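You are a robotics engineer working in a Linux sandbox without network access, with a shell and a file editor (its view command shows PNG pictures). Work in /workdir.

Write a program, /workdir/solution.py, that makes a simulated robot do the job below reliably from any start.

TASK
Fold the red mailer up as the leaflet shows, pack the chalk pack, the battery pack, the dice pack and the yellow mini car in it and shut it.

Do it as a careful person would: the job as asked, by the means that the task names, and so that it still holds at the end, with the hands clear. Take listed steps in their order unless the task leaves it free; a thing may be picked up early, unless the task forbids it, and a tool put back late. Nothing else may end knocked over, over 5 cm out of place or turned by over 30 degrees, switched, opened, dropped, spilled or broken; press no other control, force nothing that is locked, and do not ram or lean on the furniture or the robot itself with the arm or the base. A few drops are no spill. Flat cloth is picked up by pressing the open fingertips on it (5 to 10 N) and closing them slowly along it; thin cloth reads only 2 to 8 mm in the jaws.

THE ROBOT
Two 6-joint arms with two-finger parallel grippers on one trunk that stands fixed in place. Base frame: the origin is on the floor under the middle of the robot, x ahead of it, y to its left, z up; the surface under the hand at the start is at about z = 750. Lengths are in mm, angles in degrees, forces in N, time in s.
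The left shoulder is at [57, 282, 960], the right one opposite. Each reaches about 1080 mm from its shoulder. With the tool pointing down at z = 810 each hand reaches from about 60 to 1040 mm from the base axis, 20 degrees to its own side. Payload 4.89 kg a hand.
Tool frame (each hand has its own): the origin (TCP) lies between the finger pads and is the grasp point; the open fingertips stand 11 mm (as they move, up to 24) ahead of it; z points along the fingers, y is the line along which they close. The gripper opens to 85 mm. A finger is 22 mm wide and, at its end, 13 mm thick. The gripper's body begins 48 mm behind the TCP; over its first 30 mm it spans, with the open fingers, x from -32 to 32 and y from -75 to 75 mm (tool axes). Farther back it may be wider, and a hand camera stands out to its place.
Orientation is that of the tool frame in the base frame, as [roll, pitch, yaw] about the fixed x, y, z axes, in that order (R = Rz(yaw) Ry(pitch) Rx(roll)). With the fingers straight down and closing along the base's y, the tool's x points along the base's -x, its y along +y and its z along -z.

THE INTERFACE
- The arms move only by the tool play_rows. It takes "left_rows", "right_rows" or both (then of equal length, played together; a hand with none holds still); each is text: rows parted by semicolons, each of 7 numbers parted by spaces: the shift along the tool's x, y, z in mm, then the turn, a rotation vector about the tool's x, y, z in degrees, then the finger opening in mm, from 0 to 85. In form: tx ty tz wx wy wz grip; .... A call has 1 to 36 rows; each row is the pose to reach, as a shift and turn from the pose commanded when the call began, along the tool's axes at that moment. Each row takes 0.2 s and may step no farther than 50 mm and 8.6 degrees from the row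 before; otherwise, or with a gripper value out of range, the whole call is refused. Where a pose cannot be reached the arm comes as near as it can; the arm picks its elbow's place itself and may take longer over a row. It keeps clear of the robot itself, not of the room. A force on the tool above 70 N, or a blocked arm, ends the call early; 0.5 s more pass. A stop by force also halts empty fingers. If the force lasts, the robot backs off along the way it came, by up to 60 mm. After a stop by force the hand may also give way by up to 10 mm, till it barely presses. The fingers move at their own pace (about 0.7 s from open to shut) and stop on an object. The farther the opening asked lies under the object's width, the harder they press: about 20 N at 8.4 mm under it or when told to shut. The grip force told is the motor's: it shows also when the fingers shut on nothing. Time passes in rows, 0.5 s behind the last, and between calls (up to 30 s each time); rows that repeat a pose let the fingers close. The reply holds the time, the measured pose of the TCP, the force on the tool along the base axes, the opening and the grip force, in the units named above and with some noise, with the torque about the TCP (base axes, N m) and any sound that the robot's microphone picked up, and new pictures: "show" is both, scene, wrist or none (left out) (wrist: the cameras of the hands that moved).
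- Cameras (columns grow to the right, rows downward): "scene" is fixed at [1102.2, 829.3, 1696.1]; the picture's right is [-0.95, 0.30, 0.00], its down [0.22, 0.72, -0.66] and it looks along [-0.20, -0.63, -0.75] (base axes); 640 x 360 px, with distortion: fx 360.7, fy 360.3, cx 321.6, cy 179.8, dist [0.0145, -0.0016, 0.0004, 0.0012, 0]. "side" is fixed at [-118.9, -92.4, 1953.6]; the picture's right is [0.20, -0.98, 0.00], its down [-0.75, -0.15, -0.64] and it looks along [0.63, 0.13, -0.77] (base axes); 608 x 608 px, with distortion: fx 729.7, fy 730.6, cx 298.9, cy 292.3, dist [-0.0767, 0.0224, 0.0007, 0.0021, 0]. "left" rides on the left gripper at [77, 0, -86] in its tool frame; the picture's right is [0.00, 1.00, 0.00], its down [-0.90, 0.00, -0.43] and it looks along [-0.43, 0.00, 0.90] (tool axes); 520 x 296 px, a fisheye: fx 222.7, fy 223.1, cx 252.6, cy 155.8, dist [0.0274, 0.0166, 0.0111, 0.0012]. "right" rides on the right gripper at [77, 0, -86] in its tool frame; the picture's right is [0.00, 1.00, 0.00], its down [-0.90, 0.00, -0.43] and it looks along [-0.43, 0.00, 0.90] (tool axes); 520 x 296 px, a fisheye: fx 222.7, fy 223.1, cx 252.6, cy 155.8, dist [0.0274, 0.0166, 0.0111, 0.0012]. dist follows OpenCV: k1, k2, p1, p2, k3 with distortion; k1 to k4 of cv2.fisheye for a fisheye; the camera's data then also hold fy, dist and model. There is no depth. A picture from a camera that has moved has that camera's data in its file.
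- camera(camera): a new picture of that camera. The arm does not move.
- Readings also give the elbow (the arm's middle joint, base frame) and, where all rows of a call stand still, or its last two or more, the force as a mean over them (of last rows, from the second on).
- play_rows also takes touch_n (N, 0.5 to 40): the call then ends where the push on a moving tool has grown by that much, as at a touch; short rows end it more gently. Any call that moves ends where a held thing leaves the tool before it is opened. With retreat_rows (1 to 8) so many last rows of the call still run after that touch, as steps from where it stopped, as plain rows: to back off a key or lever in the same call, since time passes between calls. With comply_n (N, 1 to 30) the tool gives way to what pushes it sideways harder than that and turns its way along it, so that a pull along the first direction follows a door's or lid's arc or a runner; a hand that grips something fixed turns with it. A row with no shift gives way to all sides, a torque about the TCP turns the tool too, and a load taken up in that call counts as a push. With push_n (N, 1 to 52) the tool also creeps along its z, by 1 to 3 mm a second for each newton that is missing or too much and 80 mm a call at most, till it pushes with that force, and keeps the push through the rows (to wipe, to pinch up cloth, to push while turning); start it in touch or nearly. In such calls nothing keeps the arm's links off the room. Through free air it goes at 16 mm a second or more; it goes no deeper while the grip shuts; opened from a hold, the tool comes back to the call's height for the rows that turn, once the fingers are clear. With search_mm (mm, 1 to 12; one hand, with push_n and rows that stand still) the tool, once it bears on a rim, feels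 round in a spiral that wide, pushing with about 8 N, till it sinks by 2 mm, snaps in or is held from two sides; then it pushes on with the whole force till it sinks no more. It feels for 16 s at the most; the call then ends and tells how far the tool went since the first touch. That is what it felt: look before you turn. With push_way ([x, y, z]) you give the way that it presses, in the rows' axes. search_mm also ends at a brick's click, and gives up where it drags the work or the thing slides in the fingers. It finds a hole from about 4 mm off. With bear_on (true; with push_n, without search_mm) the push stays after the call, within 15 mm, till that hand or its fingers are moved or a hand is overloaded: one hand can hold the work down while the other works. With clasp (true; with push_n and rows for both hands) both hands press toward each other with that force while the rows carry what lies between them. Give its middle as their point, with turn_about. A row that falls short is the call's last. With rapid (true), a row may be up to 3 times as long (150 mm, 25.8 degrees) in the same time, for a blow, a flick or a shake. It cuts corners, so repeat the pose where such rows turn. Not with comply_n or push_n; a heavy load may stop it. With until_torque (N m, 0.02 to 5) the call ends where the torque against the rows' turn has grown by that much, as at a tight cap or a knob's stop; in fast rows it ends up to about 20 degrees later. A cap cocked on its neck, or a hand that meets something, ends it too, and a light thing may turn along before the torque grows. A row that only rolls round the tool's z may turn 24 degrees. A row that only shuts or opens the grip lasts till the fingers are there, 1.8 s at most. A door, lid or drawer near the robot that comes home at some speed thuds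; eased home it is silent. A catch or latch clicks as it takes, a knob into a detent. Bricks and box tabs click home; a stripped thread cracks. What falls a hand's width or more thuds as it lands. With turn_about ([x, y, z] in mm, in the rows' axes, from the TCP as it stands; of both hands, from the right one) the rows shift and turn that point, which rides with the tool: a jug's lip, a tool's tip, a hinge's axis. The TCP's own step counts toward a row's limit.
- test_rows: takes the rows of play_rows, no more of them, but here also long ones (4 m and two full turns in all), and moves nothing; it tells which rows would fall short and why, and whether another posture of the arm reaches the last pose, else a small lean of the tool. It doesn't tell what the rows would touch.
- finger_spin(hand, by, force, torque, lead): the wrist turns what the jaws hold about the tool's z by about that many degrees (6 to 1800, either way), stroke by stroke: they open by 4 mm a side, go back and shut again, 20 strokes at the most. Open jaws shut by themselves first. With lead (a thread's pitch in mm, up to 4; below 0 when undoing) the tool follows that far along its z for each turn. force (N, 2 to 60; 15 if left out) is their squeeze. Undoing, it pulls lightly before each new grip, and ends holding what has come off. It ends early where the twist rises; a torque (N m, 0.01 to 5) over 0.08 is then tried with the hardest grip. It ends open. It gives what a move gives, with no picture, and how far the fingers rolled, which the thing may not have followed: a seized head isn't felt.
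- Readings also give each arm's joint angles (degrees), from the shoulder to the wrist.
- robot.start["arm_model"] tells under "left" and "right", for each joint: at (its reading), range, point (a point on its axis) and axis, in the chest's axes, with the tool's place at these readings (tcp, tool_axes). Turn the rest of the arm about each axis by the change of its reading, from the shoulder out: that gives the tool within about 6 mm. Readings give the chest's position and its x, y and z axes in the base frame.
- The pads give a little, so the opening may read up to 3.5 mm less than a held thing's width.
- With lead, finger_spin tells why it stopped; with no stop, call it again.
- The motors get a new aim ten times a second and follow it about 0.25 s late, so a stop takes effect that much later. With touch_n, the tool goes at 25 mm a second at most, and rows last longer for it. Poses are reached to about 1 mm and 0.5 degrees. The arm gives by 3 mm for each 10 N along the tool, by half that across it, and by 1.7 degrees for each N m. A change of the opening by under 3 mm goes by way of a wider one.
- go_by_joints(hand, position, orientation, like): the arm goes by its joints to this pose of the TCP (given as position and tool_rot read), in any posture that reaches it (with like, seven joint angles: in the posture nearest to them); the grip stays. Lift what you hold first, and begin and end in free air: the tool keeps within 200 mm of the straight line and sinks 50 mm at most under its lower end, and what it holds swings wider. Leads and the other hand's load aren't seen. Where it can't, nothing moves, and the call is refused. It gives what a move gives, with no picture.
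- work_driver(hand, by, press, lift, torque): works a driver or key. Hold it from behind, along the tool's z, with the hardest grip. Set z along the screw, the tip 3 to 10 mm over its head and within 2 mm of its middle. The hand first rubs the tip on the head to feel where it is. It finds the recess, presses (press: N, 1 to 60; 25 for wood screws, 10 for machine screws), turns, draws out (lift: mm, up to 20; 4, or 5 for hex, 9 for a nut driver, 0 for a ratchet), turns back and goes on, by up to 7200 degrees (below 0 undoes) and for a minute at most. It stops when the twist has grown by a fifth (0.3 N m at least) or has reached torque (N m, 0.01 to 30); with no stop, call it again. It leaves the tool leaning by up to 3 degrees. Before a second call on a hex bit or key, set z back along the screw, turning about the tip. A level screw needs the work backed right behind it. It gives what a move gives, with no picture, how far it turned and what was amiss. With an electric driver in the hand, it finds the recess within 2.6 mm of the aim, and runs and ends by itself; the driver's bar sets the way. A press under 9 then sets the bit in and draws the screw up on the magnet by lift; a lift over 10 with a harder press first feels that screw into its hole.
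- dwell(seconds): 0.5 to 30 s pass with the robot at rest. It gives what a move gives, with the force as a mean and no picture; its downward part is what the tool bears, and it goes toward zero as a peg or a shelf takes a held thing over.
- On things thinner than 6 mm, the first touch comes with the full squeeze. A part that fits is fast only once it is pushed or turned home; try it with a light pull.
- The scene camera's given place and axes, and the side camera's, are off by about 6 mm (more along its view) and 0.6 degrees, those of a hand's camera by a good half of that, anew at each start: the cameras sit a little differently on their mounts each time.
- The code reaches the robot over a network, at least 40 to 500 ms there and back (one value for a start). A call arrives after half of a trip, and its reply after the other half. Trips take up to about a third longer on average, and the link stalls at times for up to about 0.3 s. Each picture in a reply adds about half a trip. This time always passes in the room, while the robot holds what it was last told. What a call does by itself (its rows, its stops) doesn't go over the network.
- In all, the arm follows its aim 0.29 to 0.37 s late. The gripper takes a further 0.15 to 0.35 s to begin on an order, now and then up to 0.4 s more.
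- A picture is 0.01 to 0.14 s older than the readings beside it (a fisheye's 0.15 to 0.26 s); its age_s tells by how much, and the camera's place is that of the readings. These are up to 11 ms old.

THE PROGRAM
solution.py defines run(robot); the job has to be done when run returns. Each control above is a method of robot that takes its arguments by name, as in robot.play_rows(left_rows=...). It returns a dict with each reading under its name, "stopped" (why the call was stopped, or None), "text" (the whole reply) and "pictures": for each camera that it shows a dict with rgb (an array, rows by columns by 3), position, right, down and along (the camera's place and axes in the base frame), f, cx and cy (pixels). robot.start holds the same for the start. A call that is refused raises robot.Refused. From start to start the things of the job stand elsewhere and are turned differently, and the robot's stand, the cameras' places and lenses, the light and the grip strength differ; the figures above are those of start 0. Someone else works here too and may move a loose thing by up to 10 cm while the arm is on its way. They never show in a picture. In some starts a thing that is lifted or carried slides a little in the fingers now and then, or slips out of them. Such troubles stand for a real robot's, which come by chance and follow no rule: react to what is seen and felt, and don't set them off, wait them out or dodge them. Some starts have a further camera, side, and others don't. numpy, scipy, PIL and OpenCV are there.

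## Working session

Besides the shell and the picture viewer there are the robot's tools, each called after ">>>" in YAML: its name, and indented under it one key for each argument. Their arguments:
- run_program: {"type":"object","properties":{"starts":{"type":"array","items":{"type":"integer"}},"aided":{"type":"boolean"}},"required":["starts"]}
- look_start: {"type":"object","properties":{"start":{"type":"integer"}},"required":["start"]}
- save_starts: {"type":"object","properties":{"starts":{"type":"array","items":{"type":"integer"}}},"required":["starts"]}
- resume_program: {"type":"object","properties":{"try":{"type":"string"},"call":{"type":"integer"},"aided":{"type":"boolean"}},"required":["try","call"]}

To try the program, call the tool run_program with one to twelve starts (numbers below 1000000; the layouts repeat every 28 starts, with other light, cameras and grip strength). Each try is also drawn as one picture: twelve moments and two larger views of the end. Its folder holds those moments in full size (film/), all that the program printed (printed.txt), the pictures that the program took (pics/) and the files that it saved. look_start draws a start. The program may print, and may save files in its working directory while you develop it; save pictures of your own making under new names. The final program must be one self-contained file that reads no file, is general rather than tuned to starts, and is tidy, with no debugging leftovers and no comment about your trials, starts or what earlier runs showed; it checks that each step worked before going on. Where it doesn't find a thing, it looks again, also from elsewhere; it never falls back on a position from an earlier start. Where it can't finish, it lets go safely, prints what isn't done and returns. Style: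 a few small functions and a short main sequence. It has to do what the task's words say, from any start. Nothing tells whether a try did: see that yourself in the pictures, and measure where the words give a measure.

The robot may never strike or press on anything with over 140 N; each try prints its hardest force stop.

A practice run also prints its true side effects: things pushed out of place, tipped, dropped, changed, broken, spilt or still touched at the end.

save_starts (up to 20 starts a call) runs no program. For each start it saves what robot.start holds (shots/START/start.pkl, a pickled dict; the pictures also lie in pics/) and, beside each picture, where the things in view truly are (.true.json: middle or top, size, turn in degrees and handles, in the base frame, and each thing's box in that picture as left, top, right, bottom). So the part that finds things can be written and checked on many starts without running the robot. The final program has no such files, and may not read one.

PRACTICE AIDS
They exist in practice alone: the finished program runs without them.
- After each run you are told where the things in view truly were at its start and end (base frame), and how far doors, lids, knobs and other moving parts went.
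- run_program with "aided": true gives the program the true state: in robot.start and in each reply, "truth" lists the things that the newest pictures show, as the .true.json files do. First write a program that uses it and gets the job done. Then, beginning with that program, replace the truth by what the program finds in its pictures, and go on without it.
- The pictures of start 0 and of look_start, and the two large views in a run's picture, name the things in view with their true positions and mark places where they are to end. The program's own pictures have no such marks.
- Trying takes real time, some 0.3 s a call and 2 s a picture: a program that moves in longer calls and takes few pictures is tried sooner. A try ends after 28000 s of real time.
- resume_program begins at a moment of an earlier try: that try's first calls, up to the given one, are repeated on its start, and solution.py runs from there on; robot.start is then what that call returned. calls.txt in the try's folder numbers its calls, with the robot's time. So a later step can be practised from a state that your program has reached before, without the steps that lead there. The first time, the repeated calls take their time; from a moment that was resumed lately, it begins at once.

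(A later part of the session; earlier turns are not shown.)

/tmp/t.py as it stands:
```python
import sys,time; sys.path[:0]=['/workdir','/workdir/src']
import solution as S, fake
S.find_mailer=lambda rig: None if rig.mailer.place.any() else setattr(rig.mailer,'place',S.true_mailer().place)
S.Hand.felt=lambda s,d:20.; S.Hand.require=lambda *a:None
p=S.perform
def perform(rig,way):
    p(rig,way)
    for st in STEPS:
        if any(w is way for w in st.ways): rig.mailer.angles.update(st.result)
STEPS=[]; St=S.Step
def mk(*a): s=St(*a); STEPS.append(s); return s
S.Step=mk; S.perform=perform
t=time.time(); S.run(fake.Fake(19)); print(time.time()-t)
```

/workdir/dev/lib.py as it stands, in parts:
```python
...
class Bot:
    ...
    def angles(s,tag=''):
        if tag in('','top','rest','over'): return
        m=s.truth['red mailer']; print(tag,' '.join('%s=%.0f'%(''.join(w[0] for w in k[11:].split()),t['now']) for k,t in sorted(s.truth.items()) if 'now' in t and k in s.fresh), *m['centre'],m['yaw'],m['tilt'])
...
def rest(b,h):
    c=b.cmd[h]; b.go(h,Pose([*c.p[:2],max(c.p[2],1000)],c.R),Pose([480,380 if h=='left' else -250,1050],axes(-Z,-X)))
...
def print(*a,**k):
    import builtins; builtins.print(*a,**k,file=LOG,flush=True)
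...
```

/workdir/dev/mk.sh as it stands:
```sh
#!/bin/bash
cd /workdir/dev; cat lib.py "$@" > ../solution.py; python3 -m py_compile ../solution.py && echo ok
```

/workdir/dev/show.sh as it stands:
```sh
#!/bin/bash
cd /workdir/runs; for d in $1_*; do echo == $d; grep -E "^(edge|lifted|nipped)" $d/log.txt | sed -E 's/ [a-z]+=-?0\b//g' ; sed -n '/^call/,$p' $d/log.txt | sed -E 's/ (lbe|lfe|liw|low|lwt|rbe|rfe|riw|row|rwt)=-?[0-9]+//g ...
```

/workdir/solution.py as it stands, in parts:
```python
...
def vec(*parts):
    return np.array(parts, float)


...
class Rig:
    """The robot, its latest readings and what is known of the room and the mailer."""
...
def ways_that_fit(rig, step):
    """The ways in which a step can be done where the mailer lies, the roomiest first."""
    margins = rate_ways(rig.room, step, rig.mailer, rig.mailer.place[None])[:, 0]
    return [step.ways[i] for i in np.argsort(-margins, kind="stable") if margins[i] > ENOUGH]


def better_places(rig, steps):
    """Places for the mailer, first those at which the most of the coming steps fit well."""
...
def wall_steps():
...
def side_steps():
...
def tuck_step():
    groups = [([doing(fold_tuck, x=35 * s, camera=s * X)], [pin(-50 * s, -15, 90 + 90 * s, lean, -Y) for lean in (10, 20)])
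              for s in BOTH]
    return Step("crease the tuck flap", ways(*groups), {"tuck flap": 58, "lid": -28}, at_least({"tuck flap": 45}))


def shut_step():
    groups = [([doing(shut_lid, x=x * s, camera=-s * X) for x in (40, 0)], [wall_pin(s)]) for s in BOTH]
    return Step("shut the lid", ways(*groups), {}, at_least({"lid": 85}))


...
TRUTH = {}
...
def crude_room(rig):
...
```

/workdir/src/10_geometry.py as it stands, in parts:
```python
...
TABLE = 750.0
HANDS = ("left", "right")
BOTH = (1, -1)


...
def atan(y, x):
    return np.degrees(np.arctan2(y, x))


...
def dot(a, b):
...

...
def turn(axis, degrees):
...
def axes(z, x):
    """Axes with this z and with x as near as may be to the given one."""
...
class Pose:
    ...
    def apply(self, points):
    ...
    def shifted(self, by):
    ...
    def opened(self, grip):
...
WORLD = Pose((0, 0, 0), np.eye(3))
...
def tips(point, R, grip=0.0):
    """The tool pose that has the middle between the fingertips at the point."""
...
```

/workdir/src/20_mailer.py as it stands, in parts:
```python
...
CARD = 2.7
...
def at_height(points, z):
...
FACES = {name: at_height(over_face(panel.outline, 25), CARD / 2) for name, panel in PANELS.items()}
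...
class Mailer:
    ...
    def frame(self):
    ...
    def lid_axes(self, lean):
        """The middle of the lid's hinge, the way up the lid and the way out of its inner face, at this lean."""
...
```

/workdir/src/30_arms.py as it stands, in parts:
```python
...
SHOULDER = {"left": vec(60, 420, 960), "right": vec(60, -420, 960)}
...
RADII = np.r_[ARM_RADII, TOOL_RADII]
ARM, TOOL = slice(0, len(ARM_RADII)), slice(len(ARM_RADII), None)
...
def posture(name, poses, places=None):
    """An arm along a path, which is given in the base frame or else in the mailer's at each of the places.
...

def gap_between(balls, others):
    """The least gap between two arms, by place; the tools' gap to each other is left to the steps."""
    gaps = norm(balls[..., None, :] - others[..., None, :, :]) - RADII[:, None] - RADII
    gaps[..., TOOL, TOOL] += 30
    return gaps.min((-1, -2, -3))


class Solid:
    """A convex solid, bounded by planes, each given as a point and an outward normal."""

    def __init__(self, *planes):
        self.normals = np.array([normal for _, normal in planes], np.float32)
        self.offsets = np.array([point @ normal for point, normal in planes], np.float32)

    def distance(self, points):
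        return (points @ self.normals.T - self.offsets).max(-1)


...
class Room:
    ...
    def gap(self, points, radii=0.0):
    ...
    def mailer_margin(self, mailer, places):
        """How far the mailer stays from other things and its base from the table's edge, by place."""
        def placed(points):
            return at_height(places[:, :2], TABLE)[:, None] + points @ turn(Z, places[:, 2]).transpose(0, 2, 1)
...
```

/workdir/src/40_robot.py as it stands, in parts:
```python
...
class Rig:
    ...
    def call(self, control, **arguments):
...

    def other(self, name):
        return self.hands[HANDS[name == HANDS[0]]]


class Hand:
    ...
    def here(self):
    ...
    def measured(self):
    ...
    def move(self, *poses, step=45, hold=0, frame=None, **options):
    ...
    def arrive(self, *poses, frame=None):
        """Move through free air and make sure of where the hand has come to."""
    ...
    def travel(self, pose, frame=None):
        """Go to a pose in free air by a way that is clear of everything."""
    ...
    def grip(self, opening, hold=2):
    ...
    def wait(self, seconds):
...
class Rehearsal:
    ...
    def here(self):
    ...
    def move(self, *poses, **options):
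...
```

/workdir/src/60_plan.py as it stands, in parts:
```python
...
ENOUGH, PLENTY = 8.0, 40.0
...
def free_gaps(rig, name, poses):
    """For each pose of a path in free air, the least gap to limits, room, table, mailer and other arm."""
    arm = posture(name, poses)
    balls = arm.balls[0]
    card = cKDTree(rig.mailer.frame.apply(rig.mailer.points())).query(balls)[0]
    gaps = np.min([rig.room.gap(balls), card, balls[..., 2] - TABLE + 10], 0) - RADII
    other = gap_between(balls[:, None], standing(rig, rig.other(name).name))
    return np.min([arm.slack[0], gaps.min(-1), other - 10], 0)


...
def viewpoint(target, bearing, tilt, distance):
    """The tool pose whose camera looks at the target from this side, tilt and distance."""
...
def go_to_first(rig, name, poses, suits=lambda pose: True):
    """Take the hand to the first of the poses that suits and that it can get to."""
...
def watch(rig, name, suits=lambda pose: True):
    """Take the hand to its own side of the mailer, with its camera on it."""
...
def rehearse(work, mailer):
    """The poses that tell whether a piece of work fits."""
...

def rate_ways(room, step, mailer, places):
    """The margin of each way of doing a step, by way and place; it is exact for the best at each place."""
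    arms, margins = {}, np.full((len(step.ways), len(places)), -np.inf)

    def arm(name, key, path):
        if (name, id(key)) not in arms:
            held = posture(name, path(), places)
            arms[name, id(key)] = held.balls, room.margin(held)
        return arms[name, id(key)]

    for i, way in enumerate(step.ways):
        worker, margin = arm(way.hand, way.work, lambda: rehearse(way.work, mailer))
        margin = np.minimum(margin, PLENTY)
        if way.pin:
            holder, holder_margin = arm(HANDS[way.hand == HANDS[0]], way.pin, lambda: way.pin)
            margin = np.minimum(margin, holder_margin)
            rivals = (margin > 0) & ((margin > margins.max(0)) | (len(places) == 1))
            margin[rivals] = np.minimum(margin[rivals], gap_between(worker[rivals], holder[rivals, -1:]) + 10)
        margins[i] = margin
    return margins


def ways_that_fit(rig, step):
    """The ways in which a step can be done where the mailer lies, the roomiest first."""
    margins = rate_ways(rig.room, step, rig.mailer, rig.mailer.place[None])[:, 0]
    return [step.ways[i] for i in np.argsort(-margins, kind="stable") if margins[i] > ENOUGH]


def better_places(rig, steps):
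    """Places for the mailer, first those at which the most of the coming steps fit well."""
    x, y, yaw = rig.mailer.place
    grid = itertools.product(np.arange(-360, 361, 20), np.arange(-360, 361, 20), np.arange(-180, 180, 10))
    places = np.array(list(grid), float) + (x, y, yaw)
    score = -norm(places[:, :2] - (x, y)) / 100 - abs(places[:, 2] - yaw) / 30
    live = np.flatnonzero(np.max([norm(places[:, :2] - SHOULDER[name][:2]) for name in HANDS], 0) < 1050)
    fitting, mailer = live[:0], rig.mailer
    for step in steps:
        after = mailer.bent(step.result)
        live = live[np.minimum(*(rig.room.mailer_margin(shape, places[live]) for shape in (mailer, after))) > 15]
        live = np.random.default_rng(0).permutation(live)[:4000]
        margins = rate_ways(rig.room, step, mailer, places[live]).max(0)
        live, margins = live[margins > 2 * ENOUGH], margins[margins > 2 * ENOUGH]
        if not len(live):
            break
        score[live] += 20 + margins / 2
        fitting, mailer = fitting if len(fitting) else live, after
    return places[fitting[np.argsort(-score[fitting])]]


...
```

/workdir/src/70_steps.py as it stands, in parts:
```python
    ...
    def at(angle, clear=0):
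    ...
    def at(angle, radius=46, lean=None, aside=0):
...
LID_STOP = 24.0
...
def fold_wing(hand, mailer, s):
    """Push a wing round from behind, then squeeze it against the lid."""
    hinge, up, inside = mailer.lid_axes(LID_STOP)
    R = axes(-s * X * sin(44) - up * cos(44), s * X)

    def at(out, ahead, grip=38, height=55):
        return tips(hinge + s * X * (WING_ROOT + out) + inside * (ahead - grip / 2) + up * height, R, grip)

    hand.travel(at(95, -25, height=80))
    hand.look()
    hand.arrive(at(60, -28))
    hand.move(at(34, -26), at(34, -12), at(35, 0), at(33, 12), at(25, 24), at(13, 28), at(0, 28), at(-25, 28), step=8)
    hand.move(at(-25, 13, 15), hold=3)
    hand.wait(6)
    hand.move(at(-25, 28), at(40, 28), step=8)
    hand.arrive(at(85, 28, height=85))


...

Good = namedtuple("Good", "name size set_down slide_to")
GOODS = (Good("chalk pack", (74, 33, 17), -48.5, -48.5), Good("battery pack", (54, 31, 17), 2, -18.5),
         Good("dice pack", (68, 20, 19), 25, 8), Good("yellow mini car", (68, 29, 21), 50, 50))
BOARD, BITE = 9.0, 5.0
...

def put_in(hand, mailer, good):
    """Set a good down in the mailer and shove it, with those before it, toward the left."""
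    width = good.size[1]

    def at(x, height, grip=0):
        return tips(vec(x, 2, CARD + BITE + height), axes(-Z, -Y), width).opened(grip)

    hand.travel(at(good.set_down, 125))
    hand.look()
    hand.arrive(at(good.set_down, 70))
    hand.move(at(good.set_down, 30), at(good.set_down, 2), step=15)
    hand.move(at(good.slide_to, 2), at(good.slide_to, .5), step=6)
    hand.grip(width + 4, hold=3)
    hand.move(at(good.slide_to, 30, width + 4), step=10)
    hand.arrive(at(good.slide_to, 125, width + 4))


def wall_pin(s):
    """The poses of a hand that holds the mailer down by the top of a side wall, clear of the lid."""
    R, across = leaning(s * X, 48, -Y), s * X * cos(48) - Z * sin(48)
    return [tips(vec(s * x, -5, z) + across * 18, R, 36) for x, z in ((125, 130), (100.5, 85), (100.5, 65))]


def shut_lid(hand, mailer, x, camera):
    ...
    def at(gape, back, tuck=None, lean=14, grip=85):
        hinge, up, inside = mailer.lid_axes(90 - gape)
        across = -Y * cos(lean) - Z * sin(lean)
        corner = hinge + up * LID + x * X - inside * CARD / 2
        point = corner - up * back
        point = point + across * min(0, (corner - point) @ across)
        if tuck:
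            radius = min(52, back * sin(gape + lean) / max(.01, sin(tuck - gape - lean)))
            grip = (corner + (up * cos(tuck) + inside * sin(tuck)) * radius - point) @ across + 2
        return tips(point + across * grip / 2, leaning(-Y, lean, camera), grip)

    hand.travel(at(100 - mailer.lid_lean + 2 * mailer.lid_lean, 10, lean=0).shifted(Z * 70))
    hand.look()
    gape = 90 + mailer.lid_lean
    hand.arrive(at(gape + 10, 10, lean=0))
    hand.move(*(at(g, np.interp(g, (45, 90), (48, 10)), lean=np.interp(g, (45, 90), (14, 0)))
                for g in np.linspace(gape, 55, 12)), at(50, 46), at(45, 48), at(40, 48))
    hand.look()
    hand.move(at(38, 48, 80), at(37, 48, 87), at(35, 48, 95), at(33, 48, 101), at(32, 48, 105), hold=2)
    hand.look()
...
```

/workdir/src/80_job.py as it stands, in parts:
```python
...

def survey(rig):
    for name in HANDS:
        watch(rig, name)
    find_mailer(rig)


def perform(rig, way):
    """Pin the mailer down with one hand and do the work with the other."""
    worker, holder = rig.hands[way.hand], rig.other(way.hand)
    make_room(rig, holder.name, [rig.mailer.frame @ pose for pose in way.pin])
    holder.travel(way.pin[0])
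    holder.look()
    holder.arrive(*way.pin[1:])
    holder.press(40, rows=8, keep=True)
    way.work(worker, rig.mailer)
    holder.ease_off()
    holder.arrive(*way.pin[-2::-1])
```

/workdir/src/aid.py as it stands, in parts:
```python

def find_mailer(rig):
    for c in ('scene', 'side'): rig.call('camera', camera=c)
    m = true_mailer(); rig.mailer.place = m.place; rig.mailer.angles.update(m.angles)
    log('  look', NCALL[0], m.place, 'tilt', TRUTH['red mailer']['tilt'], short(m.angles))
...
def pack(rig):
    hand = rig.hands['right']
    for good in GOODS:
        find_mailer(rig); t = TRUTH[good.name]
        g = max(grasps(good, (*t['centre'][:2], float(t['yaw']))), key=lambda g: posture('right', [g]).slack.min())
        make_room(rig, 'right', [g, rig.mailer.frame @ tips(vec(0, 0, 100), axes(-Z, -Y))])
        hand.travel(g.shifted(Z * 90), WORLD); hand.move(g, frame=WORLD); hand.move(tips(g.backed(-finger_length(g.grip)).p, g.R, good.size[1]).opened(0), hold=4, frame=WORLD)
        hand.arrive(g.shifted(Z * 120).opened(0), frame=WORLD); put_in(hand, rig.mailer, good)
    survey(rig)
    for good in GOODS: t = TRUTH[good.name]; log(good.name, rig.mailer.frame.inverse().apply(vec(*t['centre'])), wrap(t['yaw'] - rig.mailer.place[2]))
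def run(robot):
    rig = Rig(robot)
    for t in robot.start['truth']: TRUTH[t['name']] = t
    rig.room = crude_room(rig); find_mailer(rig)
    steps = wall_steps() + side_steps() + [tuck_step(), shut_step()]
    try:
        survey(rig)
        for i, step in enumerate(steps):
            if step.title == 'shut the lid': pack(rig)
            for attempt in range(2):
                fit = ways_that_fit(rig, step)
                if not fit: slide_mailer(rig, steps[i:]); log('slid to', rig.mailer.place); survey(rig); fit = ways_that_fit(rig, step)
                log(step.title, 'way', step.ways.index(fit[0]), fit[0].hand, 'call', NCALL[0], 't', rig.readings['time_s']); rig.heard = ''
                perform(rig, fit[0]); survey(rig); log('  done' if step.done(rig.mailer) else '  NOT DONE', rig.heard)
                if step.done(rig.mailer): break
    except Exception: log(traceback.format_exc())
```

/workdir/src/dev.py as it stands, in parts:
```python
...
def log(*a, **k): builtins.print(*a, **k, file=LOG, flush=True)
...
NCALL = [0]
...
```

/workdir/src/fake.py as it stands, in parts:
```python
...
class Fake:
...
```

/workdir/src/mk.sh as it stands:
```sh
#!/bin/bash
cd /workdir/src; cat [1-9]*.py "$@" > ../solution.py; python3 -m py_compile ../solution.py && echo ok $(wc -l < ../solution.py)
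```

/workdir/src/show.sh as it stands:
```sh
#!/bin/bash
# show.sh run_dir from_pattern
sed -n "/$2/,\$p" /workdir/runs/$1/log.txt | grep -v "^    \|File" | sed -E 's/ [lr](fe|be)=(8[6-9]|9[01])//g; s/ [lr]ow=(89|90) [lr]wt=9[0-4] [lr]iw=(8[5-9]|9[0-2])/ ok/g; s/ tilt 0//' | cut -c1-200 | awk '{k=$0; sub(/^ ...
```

View /workdir/runs/041_start47/film.png

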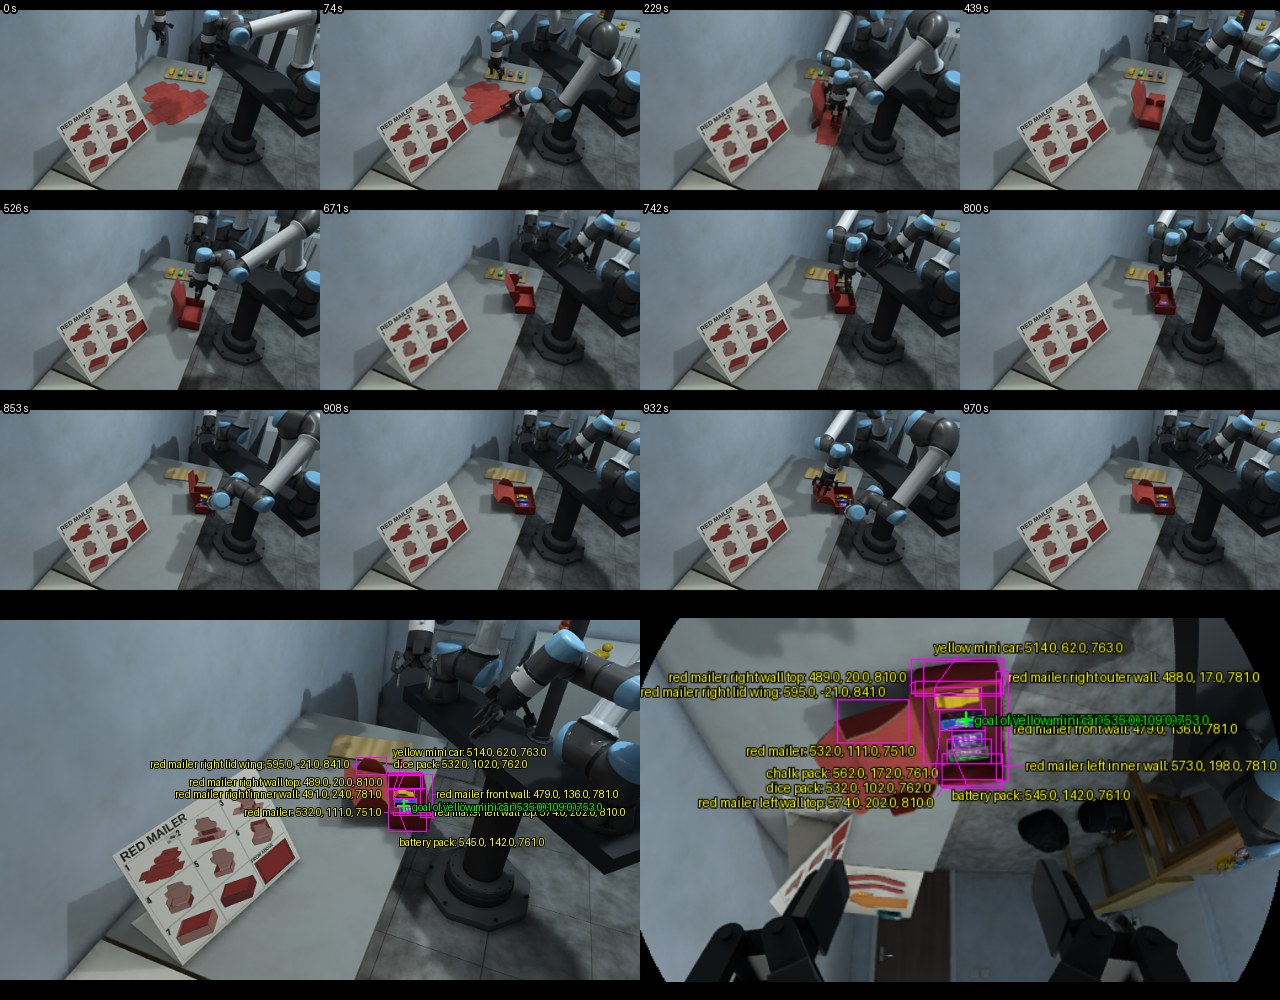

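```bash
cd /workdir; tail -3 runs/041_start19/calls.txt | cut -c1-200; free -m; cat > /tmp/t2.py <<'E'
import sys,time,resource; sys.path[:0]=['/workdir','/workdir/src']
import solution as S, fake, numpy as np
rig=S.Rig(fake.Fake(19))
for t in rig.robot.start['truth']: S.TRUTH[t['name']]=t
rig.room=S.crude_room(rig)
steps=S.wall_steps()+S.side_steps()+[S.tuck_step(),S.shut_step()]
for st in steps[:-2]: rig.mailer.angles.update(st.result)
rig.mailer.place=S.vec(620,169,-108)
print(len(S.ways_that_fit(rig,steps[-2])))
t=time.time(); P=S.better_places(rig,steps[-2:]); print(time.time()-t,len(P),P[:3],resource.getrusage(0).ru_maxrss/1e3)
E
cd /tmp; python3 t2.py
```

```text
290 553.8 s play_rows
291 553.8 s camera
292 554.0 s camera
               total        used        free      shared  buff/cache   available
Mem:            3987         346        3619          13         240        3640
Swap:              0           0           0
2
43.449835538864136 1127 [[ 580.  169. -118.]
 [ 620.  169.  -78.]
 [ 600.  209. -128.]] 2392.064
```

```bash
cd /workdir/src; python3 - <<'E'
s=open('30_arms.py').read()
old=s[s.index("def gap_between"):s.index("class Solid")]
new='''def gap_between(balls, still):
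    """The least gap, by place, between an arm on its path and the other at rest.

    The two tools are drawn too stout for close work, and the steps see to it that they pass each other.
    """
    squares = dot(balls, balls)[..., None] + dot(still, still)[..., None, :] - 2 * balls @ still.swapaxes(-1, -2)
    gaps = np.sqrt(np.maximum(squares.min(-3), 0)) - RADII[:, None] - RADII
    gaps[..., TOOL, TOOL] += 30
    return gaps.min((-1, -2))


'''
s=s.replace(old,new)
s=s.replace("        return (points @ self.normals.T - self.offsets).max(-1)","        return (self.normals @ points.reshape(-1, 3).T - self.offsets[:, None]).max(0).reshape(points.shape[:-1])")
open('30_arms.py','w').write(s)
s=open('60_plan.py').read()
old=s[s.index("def rate_ways"):s.index("def ways_that_fit")]
new='''def rate_ways(room, step, mailer, places):
    """The margin that each way of doing a step leaves, by way and place."""
    paths = {id(way.work): rehearse(way.work, mailer) for way in {id(way.work): way for way in step.ways}.values()}

    def rate(some):
        arms, margins = {}, []

        def arm(name, path):
            if (name, id(path)) not in arms:
                held = posture(name, path, some)
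                arms[name, id(path)] = held.balls, np.minimum(room.margin(held), PLENTY)
            return arms[name, id(path)]

        for way in step.ways:
            worker, margin = arm(way.hand, paths[id(way.work)])
            if way.pin:
                holder, holder_margin = arm(OTHER[way.hand], way.pin)
                margin = np.minimum(margin, holder_margin)
                fits = margin > 0
                margin[fits] = np.minimum(margin[fits], gap_between(worker[fits], holder[fits, -1:]) + 10)
            margins.append(margin)
        return margins

    return np.hstack([rate(places[i:i + 150]) for i in range(0, len(places), 150)])


'''
s=s.replace(old,new)
s=s.replace("permutation(live)[:4000]\n","permutation(live)[:3000]\n        if not len(live):\n            break\n")
s=s.replace("rig.other(name).name","OTHER[name]")
open('60_plan.py','w').write(s)
s=open('10_geometry.py').read()
s=s.replace('HANDS = ("left", "right")\n','HANDS = ("left", "right")\nOTHER = {"left": "right", "right": "left"}\n'); open('10_geometry.py','w').write(s)
s=open('40_robot.py').read()
s=s.replace('''
    def other(self, name):
        return self.hands[HANDS[name == HANDS[0]]]
''',''); open('40_robot.py','w').write(s)
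s=open('80_job.py').read()
s=s.replace("rig.other(way.hand)","rig.hands[OTHER[way.hand]]"); open('80_job.py','w').write(s)
s=open('30_arms.py').read()
old=s[s.index("        def placed(points):"):]
new='''        def margin(some):
            frames = at_height(some[:, :2], TABLE)[:, None], turn(Z, some[:, 2]).transpose(0, 2, 1)
            support = -self.table.distance(frames[0] + FACES["base"] @ frames[1]).max(-1)
            return np.minimum(self.gap(frames[0] + points @ frames[1]).min(-1), support)

        points = mailer.points()
        return np.hstack([margin(places[i:i + 500]) for i in range(0, len(places), 500)])

'''
s=s.replace(old,new); open('30_arms.py','w').write(s)
s=open('70_steps.py').read()
s=s.replace("mailer.lid_axes(90 - gape)","mailer.lid_axes(gape - 90)").replace("at(100 - mailer.lid_lean + 2 * mailer.lid_lean, 10, lean=0)","at(100 + mailer.lid_lean, 10, lean=0)")
open('70_steps.py','w').write(s)
s=open('aid.py').read()
s=s.replace("    for t in robot.start['truth']: TRUTH[t['name']] = t\n","    for t in robot.start.get('truth') or []: TRUTH[t['name']] = t\n    for c in HANDS + ('scene', 'side') if robot.start['time_s'] > 1 else (): rig.call('camera', camera=c)\n    TRUTH.setdefault('goods board', dict(centre=[485, -222], yaw=55.))\n")
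s=s.replace("        survey(rig)\n        for i, step in enumerate(steps):\n            if step.title == 'shut the lid': pack(rig)\n","        survey(rig)\n        for i, step in enumerate(steps):\n            if robot.start['time_s'] > 1 and step.title != 'shut the lid': rig.mailer.angles.update(step.result); continue\n            if step.title == 'shut the lid' and robot.start['time_s'] < 1: pack(rig)\n            find_mailer(rig)\n")
open('aid.py','w').write(s)
E
./mk.sh dev.py aid.py; cd /tmp; python3 t2.py; sed -n 372,378p /workdir/runs/041_start47/calls.txt
```

```text
ok 1122
2
13.868354320526123 832 [[ 620.  169.  -78.]
 [ 540.   89. -108.]
 [ 580.  109.  -88.]] 133.272
372 839.0 s play_rows
373 840.2 s play_rows
374 842.8 s play_rows
375 847.2 s play_rows
376 847.5 s camera
377 847.9 s camera
378 852.3 s play_rows
```

>>> resume_program:
  try: "041_start47"
  call: 375
  aided: true

```text
start 47: the program ran to its end; ended at 844 s after 22 calls; force stops 2, the hardest at 73 N; side effects: mailer lid is still touched; mailer flap is still touched; mailer right roll is still touched; picture: runs/042_start47/film.png
truly, at the start (base frame, mm): red mailer middle [685.0, 70.0, 751.0], turned -166.0 degrees; chalk pack middle [514.0, -242.0, 767.0], turned 52.0 degrees; red mailer inside top [686.0, 66.0, 753.0], turned -166.0 degrees; battery pack middle [456.0, -202.0, 767.0], turned 58.0 degrees; dice pack middle [399.0, -162.0, 768.0], turned 64.0 degrees; yellow mini car middle [571.0, -282.0, 769.0], turned 49.0 degrees; red mailer right front ear middle [544.0, 123.0, 751.0], turned to -0.0 degrees (shut 90.0, open 0.0); red mailer right outer wall middle [556.0, 39.0, 751.0], turned to -0.0 degrees (shut 90.0, open 0.0); red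 mailer right wall top middle [524.0, 31.0, 751.0], turned to 0.0 degrees (shut 90.0, open 0.0); red mailer right inner wall middle [493.0, 23.0, 751.0], turned to 0.0 degrees (shut 90.0, open 0.0); red mailer front wall middle [665.0, 154.0, 751.0], turned to 0.0 degrees (shut 90.0, open 0.0); goods board middle [485.0, -222.0, 754.0], turned 55.0 degrees; red mailer tuck flap middle [745.0, -174.0, 751.0], turned to -0.0 degrees (shut 90.0, open 0.0); red mailer right back ear middle [584.0, -42.0, 751.0], turned to 0.0 degrees (shut 90.0, open 0.0); red mailer right lid wing middle [615.0, -123.0, 751.0], turned to 0.0 degrees (shut 90.0, open 0.0); red mailer back wall middle [706.0, -14.0, 751.0], turned to -0.0 degrees (shut 90.0, open 0.0)
truly, at the end (base frame, mm): red mailer middle [559.0, 203.0, 751.0], turned -115.0 degrees; chalk pack middle [513.0, -242.0, 767.0], turned 52.0 degrees; battery pack middle [456.0, -202.0, 767.0], turned 58.0 degrees; dice pack middle [399.0, -161.0, 768.0], turned 64.0 degrees; yellow mini car middle [571.0, -282.0, 769.0], turned 49.0 degrees; red mailer right wall top middle [517.0, 113.0, 810.0], turned to 93.0 degrees (shut 90.0, open 0.0); red mailer right outer wall middle [515.0, 109.0, 781.0], turned to 89.9 degrees (shut 90.0, open 0.0); red mailer right inner wall middle [518.0, 116.0, 781.0], turned to 86.3 degrees (shut 90.0, open 0.0); red mailer right front ear middle [487.0, 127.0, 781.0], turned to 90.4 degrees (shut 90.0, open 0.0); red mailer tuck flap middle [553.0, 206.0, 927.0], turned to 16.8 degrees (shut 90.0, open 0.0); red mailer right lid wing middle [534.0, 111.0, 850.0], turned to 84.7 degrees (shut 90.0, open 0.0); red mailer lid middle [592.0, 187.0, 859.0], turned to 32.2 degrees (shut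 90.0, open 0.0); red mailer front wall middle [507.0, 228.0, 781.0], turned to 86.7 degrees (shut 90.0, open 0.0); red mailer back wall middle [613.0, 177.0, 781.0], turned to 85.0 degrees (shut 90.0, open 0.0); red mailer left lid wing middle [622.0, 288.0, 852.0], turned to 55.1 degrees (shut 90.0, open 0.0); red mailer left wall top middle [602.0, 293.0, 810.0], turned to 95.3 degrees (shut 90.0, open 0.0)
truly, parts that move: red mailer right front ear turns from 90 (shut) to 0 (open) degrees: -0 at the start, -71 to 155.3 on the way, 90.4 at the end; red mailer right outer wall turns from 90 (shut) to 0 (open) degrees: -0 at the start, -0 to 90.5 on the way, 89.9 at the end; red mailer right wall top turns from 90 (shut) to 0 (open) degrees: 0 at the start, 0 to 97.8 on the way, 93 at the end; red mailer right inner wall turns from 90 (shut) to 0 (open) degrees: 0 at the start, 0 to 109.3 on the way, 86.3 at the end; red mailer front wall turns from 90 (shut) to 0 (open) degrees: 0 at the start, 0 to 158.7 on the way, 86.7 at the end; red mailer tuck flap turns from 90 (shut) to 0 (open) degrees: -0 at the start, -1.9 to 17.4 on the way, 16.8 at the end; red mailer right back ear turns from 90 (shut) to 0 (open) degrees: 0 at the start, -74.1 to 146 on the way, 89.5 at the end; red mailer right lid wing turns from 90 (shut) to 0 (open) degrees: 0 at the start, 0 to 153.2 on the way, 84.7 at the end
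```

```bash
cd /workdir
awk '$1>=239 && $1<=253 || $1>=291&&$1<=335 || $1>=381&&$1<=384' runs/041_start47/trace.txt | cut -c1-150
```

```text
239 529 perform:1037 *L [-18. -15.1 12.2] F[-1.4 -1.7 2.6] g0.2 R [177.1 36. 326.1] F[ 0.3 -0.2 0.6] g84.6 
240 531 perform:1038 *L [-18. -14.6 6.6] F[ 1.8 -12.3 38.8] g0.2 R [177.7 35. 326.7] F[-1.6 0.5 -0.7] g84.6 
241 536 fold_wing:841 L [-18. -14.4 6.6] F[ 1.9 -10.9 37.6] g0.2 *R [186. 131.8 114.7] F[-1.1 0.3 1. ] g37.6 
244 538 fold_wing:843 L [-18.2 -15.7 6.6] F[ 3.1 -11.1 40.4] g0.2 *R [152.6 124.1 91.3] F[0.1 0.3 0.9] g37.6 
245 543 fold_wing:844 L [-19.3 -13.9 6.3] F[ 0.2 -8.4 39.4] g0.2 *R [ 66.5 74.9 114.1] F[ 3.7 2.1 -0.6] g38.0 
246 545 fold_wing:845 L [-19.4 -13.9 6.3] F[ 0.9 -9.9 40.7] g0.2 *R [ 66.1 82.8 110.5] F[-1. 2. 0.4] g16.5 stopped in row 4 (right hand): the held thi
247 547 fold_wing:845 L [-19.4 -14. 6.2] F[ 0.1 -11.2 39.5] g0.2 *R [ 66.4 80.3 111.6] F[-4. 7.8 -1.6] g16.5 
248 554 fold_wing:846 L [-19.3 -13.7 6.2] F[ 1.3 -11.6 39.4] g0.2 R [ 66.7 80.1 111.7] F[-2.2 7.5 -1.3] g17.2 
249 557 fold_wing:847 L [-19.5 -13.2 6.4] F[-0.1 -4.8 38.7] g0.2 *R [131.4 73. 113.6] F[ 0.1 -0. 0.3] g37.8 
250 558 fold_wing:848 L [-19.4 -13.2 6.4] F[-0.9 -4.1 39.2] g0.2 *R [177.3 85.8 140.9] F[ 0.2 0.4 -0.2] g37.8 
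251 560 perform:1040 *L [-19.4 -13.1 18.2] F[1. 0.2 0. ] g0.2 R [176.8 86.7 140.9] F[ 0.1 0.4 -0.2] g37.8 
252 562 perform:1041 *L [-17.7 -25.6 130.8] F[-0.3 0.2 -0.2] g0.2 R [176.8 86.6 140.9] F[-0.7 0.1 -0.4] g37.8 
253 565 go_to_first:561 *L [ 19.2 -148.4 324.4] F[ 0.7 0.2 -0.7] g84.9 R [176.8 86.5 140.6] F[ 0.2 -0.1 0.6] g37.8 
291 679 perform:1037 L [ -48.2 -142.9 328.6] F[ 0.1 0.3 -0.5] g85.3 *R [ 50.7 -15.1 9.4] F[-0.4 -0.1 0.5] g0.0 
292 682 perform:1038 L [ -47.7 -143.6 329.1] F[0.1 0.3 0. ] g85.3 *R [ 50.6 -15. 2.6] F[10.4 -4.3 41.1] g0.0 
293 688 fold_tuck:858 *L [-35.8 144.5 234.6] F[ 0.1 0.2 -0.5] g40.2 R [ 50.1 -14.8 2.6] F[ 8.9 -3.8 41.7] g0.0 
296 690 fold_tuck:861 *L [-36.3 136.2 218.8] F[-0.1 0.4 0.3] g40.2 R [ 47.1 -14.7 2.5] F[ 8.6 -4.3 41.1] g0.0 
297 691 fold_tuck:862 *L [-35.2 115.4 176.4] F[0.1 0.9 0. ] g40.2 R [ 47. -14.7 2.5] F[ 8.2 -3.1 41.5] g0.0 
298 694 fold_tuck:863 *L [-34.8 115.3 174.7] F[ 0.7 -0.7 -0.2] g2.7 R [ 46.8 -14.5 2.5] F[ 7.8 -3.9 39.9] g0.0 
299 698 fold_tuck:864 *L [-34.7 121.1 148.4] F[2.2 0.5 5.8] g2.7 R [ 46.5 -14.3 2.6] F[ 6.8 -2.3 40.7] g0.0 
300 700 fold_tuck:865 L [-34.9 121. 148.4] F[2.7 0.7 4.7] g3.3 R [ 46.4 -14.3 2.6] F[ 6.1 -1.7 40.8] g0.0 
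301 702 fold_tuck:866 *L [-34.9 110.2 168.4] F[3.7 1.6 6.1] g3.3 R [ 46.3 -14.3 2.5] F[ 5.7 -2.6 39.2] g0.0 
302 705 fold_tuck:867 *L [-34.6 109.9 169.1] F[-0.5 -0.8 0.2] g29.9 R [ 46.3 -14.2 2.5] F[ 5.7 -2.9 40.8] g0.0 
303 706 fold_tuck:868 *L [-36.6 71.4 230. ] F[ 0.6 -1.2 0. ] g29.9 R [ 46.1 -14.1 2.4] F[ 5.3 -3.4 40.1] g0.0 
304 708 perform:1040 L [-37.4 71.9 229.4] F[ 0. 0.1 -0.1] g29.9 *R [ 49.9 -16.2 14.4] F[ 0.3 -0.8 -0.3] g0.0 
305 709 perform:1041 L [-37.4 71.9 229.4] F[ 0. -0.9 -0.6] g29.9 *R [ 51.5 -15.4 138.3] F[-0.3 -1.1 -0.4] g0.0 
306 714 go_to_first:561 *L [ -48.9 -140.6 327.5] F[0.3 1. 0.6] g85.0 R [ 51.4 -15.4 138.5] F[-0.3 -0.1 -0.4] g0.0 
307 716 go_to_first:561 *L [ -51.7 -139.8 325.9] F[ 0.1 -0.7 0.1] g85.0 R [ 51.4 -15.3 138.5] F[0.1 0.4 0.4] g0.0 
308 720 go_to_first:561 L [ -51.7 -139.7 325.9] F[0.3 0.8 0.1] g85.0 *R [175.1 10.4 327.1] F[ 0.6 0.8 -0.6] g85.1 
313 729 pack:1088 L [ -52.7 -140.2 325.9] F[-0.4 -0.3 1.1] g85.0 *R [281.1 119.6 144.4] F[ 0.2 0.7 -0.9] g59.9 
314 732 pack:1088 L [ -52.7 -140.2 325.9] F[-0.1 -0.4 -0.3] g85.0 *R [311.5 149.9 104.1] F[ 1.1 -0.4 -0.8] g53.1 
315 733 pack:1088 L [ -52.8 -140.1 325.9] F[-1. -0.2 0. ] g85.0 *R [312. 149.3 14.4] F[-0.9 0.4 0.5] g53.1 
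316 735 pack:1088 L [ -52.7 -140.2 325.9] F[-0.2 0.4 -0.3] g85.0 *R [312.1 149.3 13.5] F[ 0. 0. -0.2] g32.8 
317 737 pack:1089 L [ -52.6 -140.2 325.9] F[-0.8 -0.3 0.5] g85.0 *R [313.6 149.6 129.9] F[-0.1 0.2 0. ] g32.8 
318 742 put_in:892 L [ -52.7 -140.2 325.9] F[ 0.3 0.4 -0.6] g85.0 *R [-48.7 4.5 133.5] F[-0. -1.5 0. ] g32.8 
321 744 put_in:894 L [ -53.2 -140.7 325.9] F[ 0.1 -0.5 0.1] g85.0 *R [-48.7 0.6 78.4] F[ 0.3 -0.3 -1.1] g32.8 
322 746 put_in:895 L [ -52.8 -141. 326.2] F[ 0. 0.2 -0.6] g85.0 *R [-53.3 1.9 22.7] F[ 2.1 -3.8 25.3] g32.8 
323 748 put_in:896 L [ -52.7 -141.1 326.2] F[-0.1 -0.7 0.9] g85.0 *R [-53.1 2.2 22.4] F[ 1.4 -0.9 25.5] g32.8 
324 751 put_in:897 L [ -52.9 -141. 326.1] F[ 0.9 -0.8 0.2] g85.0 *R [-53.1 2.2 19.6] F[-0.4 0.1 19.7] g42.8 
325 753 put_in:898 L [ -53.2 -140.6 325.8] F[-0.4 -0.6 -0.4] g85.0 *R [-50.3 2.4 31.2] F[-1. 0.2 -0.8] g27.4 stopped in row 3 (right hand): the held t
326 754 put_in:898 L [ -53.2 -140.6 325.9] F[ 0.7 -0. 0.2] g85.0 *R [-48. 1.4 38.2] F[-0.4 0.1 -0.1] g37.2 
327 756 put_in:899 L [ -53. -140.7 325.9] F[ 0.5 -0.3 0.3] g85.0 *R [-46.2 2.5 131.6] F[0. 0.1 0.1] g37.2 
330 762 pack:1088 L [ -49.6 -141.2 325.9] F[0.5 0.1 0.1] g85.0 *R [310.4 65.5 103.7] F[ 0.4 0.5 -0.3] g51.2 
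331 763 pack:1088 L [ -49.7 -141. 325.8] F[-0.5 -0.3 0.3] g85.0 *R [313.9 63.7 12.4] F[-0.5 -0.4 -0.7] g51.2 
332 765 pack:1088 L [ -49.5 -141.2 325.9] F[-0.2 0.6 0.3] g85.0 *R [314. 64.3 13.1] F[ 1.1 -0.6 0.7] g30.8 
333 767 pack:1089 L [ -49.5 -141.3 325.9] F[ 0.1 -0.5 -0.3] g85.0 *R [314. 65.8 130.5] F[0. 0.2 0. ] g30.8 
334 772 put_in:892 L [ -49.6 -141.2 325.9] F[ 0.4 -0.1 -0.5] g85.0 *R [ 1.6 1.8 133.8] F[-0.6 -0.6 -0.8] g30.8 
381 855 perform:1037 *L [-113.2 -4.6 51.4] F[ 0.3 1.1 -0.6] g36.6 R [174.6 4.2 323.9] F[ 0. 0. -1.1] g85.2 
382 858 perform:1038 *L [-115.5 -4.4 43.2] F[ 0.2 -3.5 36.4] g44.1 R [174.8 4.1 324.2] F[-0. 0.1 -0.1] g85.2 
383 862 shut_lid:921 L [-115.4 -4.3 42.9] F[ 0.9 -3. 40.3] g44.5 *R [-39. -36.3 214.7] F[0.1 0.2 0.1] g85.2 
```

```bash
cd /workdir/src; python3 - <<'E'
s=open('70_steps.py').read()
s=s.replace('''Good = namedtuple("Good", "name size set_down slide_to")
GOODS = (Good("chalk pack", (74, 33, 17), -48.5, -48.5), Good("battery pack", (54, 31, 17), 2, -18.5),
         Good("dice pack", (68, 20, 19), 25, 8), Good("yellow mini car", (68, 29, 21), 50, 50))''','''Good = namedtuple("Good", "name size set_down shove_to")
GOODS = (Good("chalk pack", (74, 33, 17), -30, -61), Good("battery pack", (54, 31, 17), 0, -28),
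         Good("dice pack", (68, 20, 19), 20, -2), Good("yellow mini car", (68, 29, 21), 40, None))''')
old=s[s.index("def put_in"):s.index("def wall_pin")]
new='''def put_in(hand, mailer, good):
    """Set a good down in the mailer, then shove it to the left to make room for the next."""
    width = good.size[1]

    def at(x, height, grip=0, span=width):
        return tips(vec(x, 3, CARD + BITE + height), axes(-Z, -Y), span).opened(grip)

    hand.travel(at(good.set_down, 100))
    hand.arrive(at(good.set_down, 70))
    hand.move(at(good.set_down, 30), at(good.set_down, 1), step=15)
    hand.grip(width + 5, hold=3)
    hand.move(at(good.set_down, 32, width + 5), step=10)
    if good.shove_to is not None:
        start, end = good.set_down + width / 2 + 20, good.shove_to + width / 2 + 13
        hand.grip(0, hold=3)
        hand.move(at(start, 32, span=0), at(start, 0, span=0), at(end, 0, span=0), at(end + 6, 0, span=0), step=8)
    hand.arrive(hand.here.shifted(Z * 110))


'''
s=s.replace(old,new)
s=s.replace("mailer.lid_axes(LID_STOP)","mailer.lid_axes(LID_STOP + 1.5)").replace("at(0, 28), at(-25, 28), step=8)\n    hand.move(at(-25, 13, 15), hold=3)\n    hand.wait(6)\n    hand.move(at(-25, 28), at(40, 28), step=8)","at(0, 28), at(-27, 28), step=8)\n    hand.move(at(-27, 11, 13), hold=4)\n    hand.wait(8)\n    hand.move(at(-27, 28), at(40, 28), step=8)")
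open('70_steps.py','w').write(s)
s=open('aid.py').read()
s=s.replace('''    for c in ('scene', 'side'): rig.call('camera', camera=c)
''','''    import sys
    shots = {}
    for c in ('scene', 'side') + HANDS: rig.call('camera', camera=c); shots[c] = NCALL[0]
    REC.append(dict(shots=shots, by=sys._getframe(1).f_code.co_name + '/' + sys._getframe(2).f_code.co_name, aims={n: (h.measured().p, h.measured().R, h.opening) for n, h in rig.hands.items()}, truth=dict(TRUTH)))
    pickle.dump(REC, open('looks.pkl', 'wb'))
''').replace("\ndef find_mailer","\nREC = []\ndef find_mailer")
s=s.replace("        survey(rig)\n        for i, step","""        survey(rig)
        for name in HANDS:
            target = rig.mailer.frame.apply(vec(0, 60, 0)); home = SHOULDER[name] - target
            for aside in (-80, 80):
                log(go_to_first(rig, name, [viewpoint(target, atan(home[1], home[0]) + aside * k, tilt, d) for k in (1, .7) for tilt in (15, 25) for d in (330, 280)])); find_mailer(rig)
            watch(rig, name)
        for i, step""")
s=s.replace("""            if robot.start['time_s'] > 1 and step.title != 'shut the lid': rig.mailer.angles.update(step.result); continue
            if step.title == 'shut the lid' and robot.start['time_s'] < 1: pack(rig)
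            find_mailer(rig)
""","""            if step.title == 'shut the lid': pack(rig)
""")
s=s.replace("hand.travel(g.shifted(Z * 90), WORLD); ","hand.travel(g.shifted(Z * 90), WORLD); find_mailer(rig); ")
open('aid.py','w').write(s)
E
./mk.sh dev.py aid.py; cd /tmp; python3 t.py; grep -v look log.txt | grep -v "done $" | tail -22
```

```text
ok 1132
33.10843849182129
True
True
raise the front wall way 16 left call 10 t 40.80000000000001
fold the back wall way 1 right call 29 t 84.60000000000004
slid to [ 665.  150. -126.]
fold the front wall way 1 right call 62 t 175.20000000000005
fold the right ears way 1 right call 74 t 212.40000000000006
fold the left ears way 0 left call 91 t 261.8
roll the left side wall way 0 left call 108 t 306.3999999999999
roll the right side wall way 1 right call 138 t 371.1999999999998
fold the right lid wing way 1 right call 168 t 441.59999999999974
slid to [ 545.   90. -116.]
fold the left lid wing way 0 left call 190 t 501.39999999999975
crease the tuck flap way 4 left call 204 t 544.3999999999996
chalk pack [312.  117.7  17. ] 168.0
battery pack [301.5  48.   17. ] 174.0
dice pack [289.6 -21.2  18. ] -180.0
yellow mini car [323.  186.4  19. ] 165.0
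shut the lid way 5 right call 269 t 694.7999999999996
  NOT DONE 
shut the lid way 5 right call 286 t 743.1999999999995
  NOT DONE 
```

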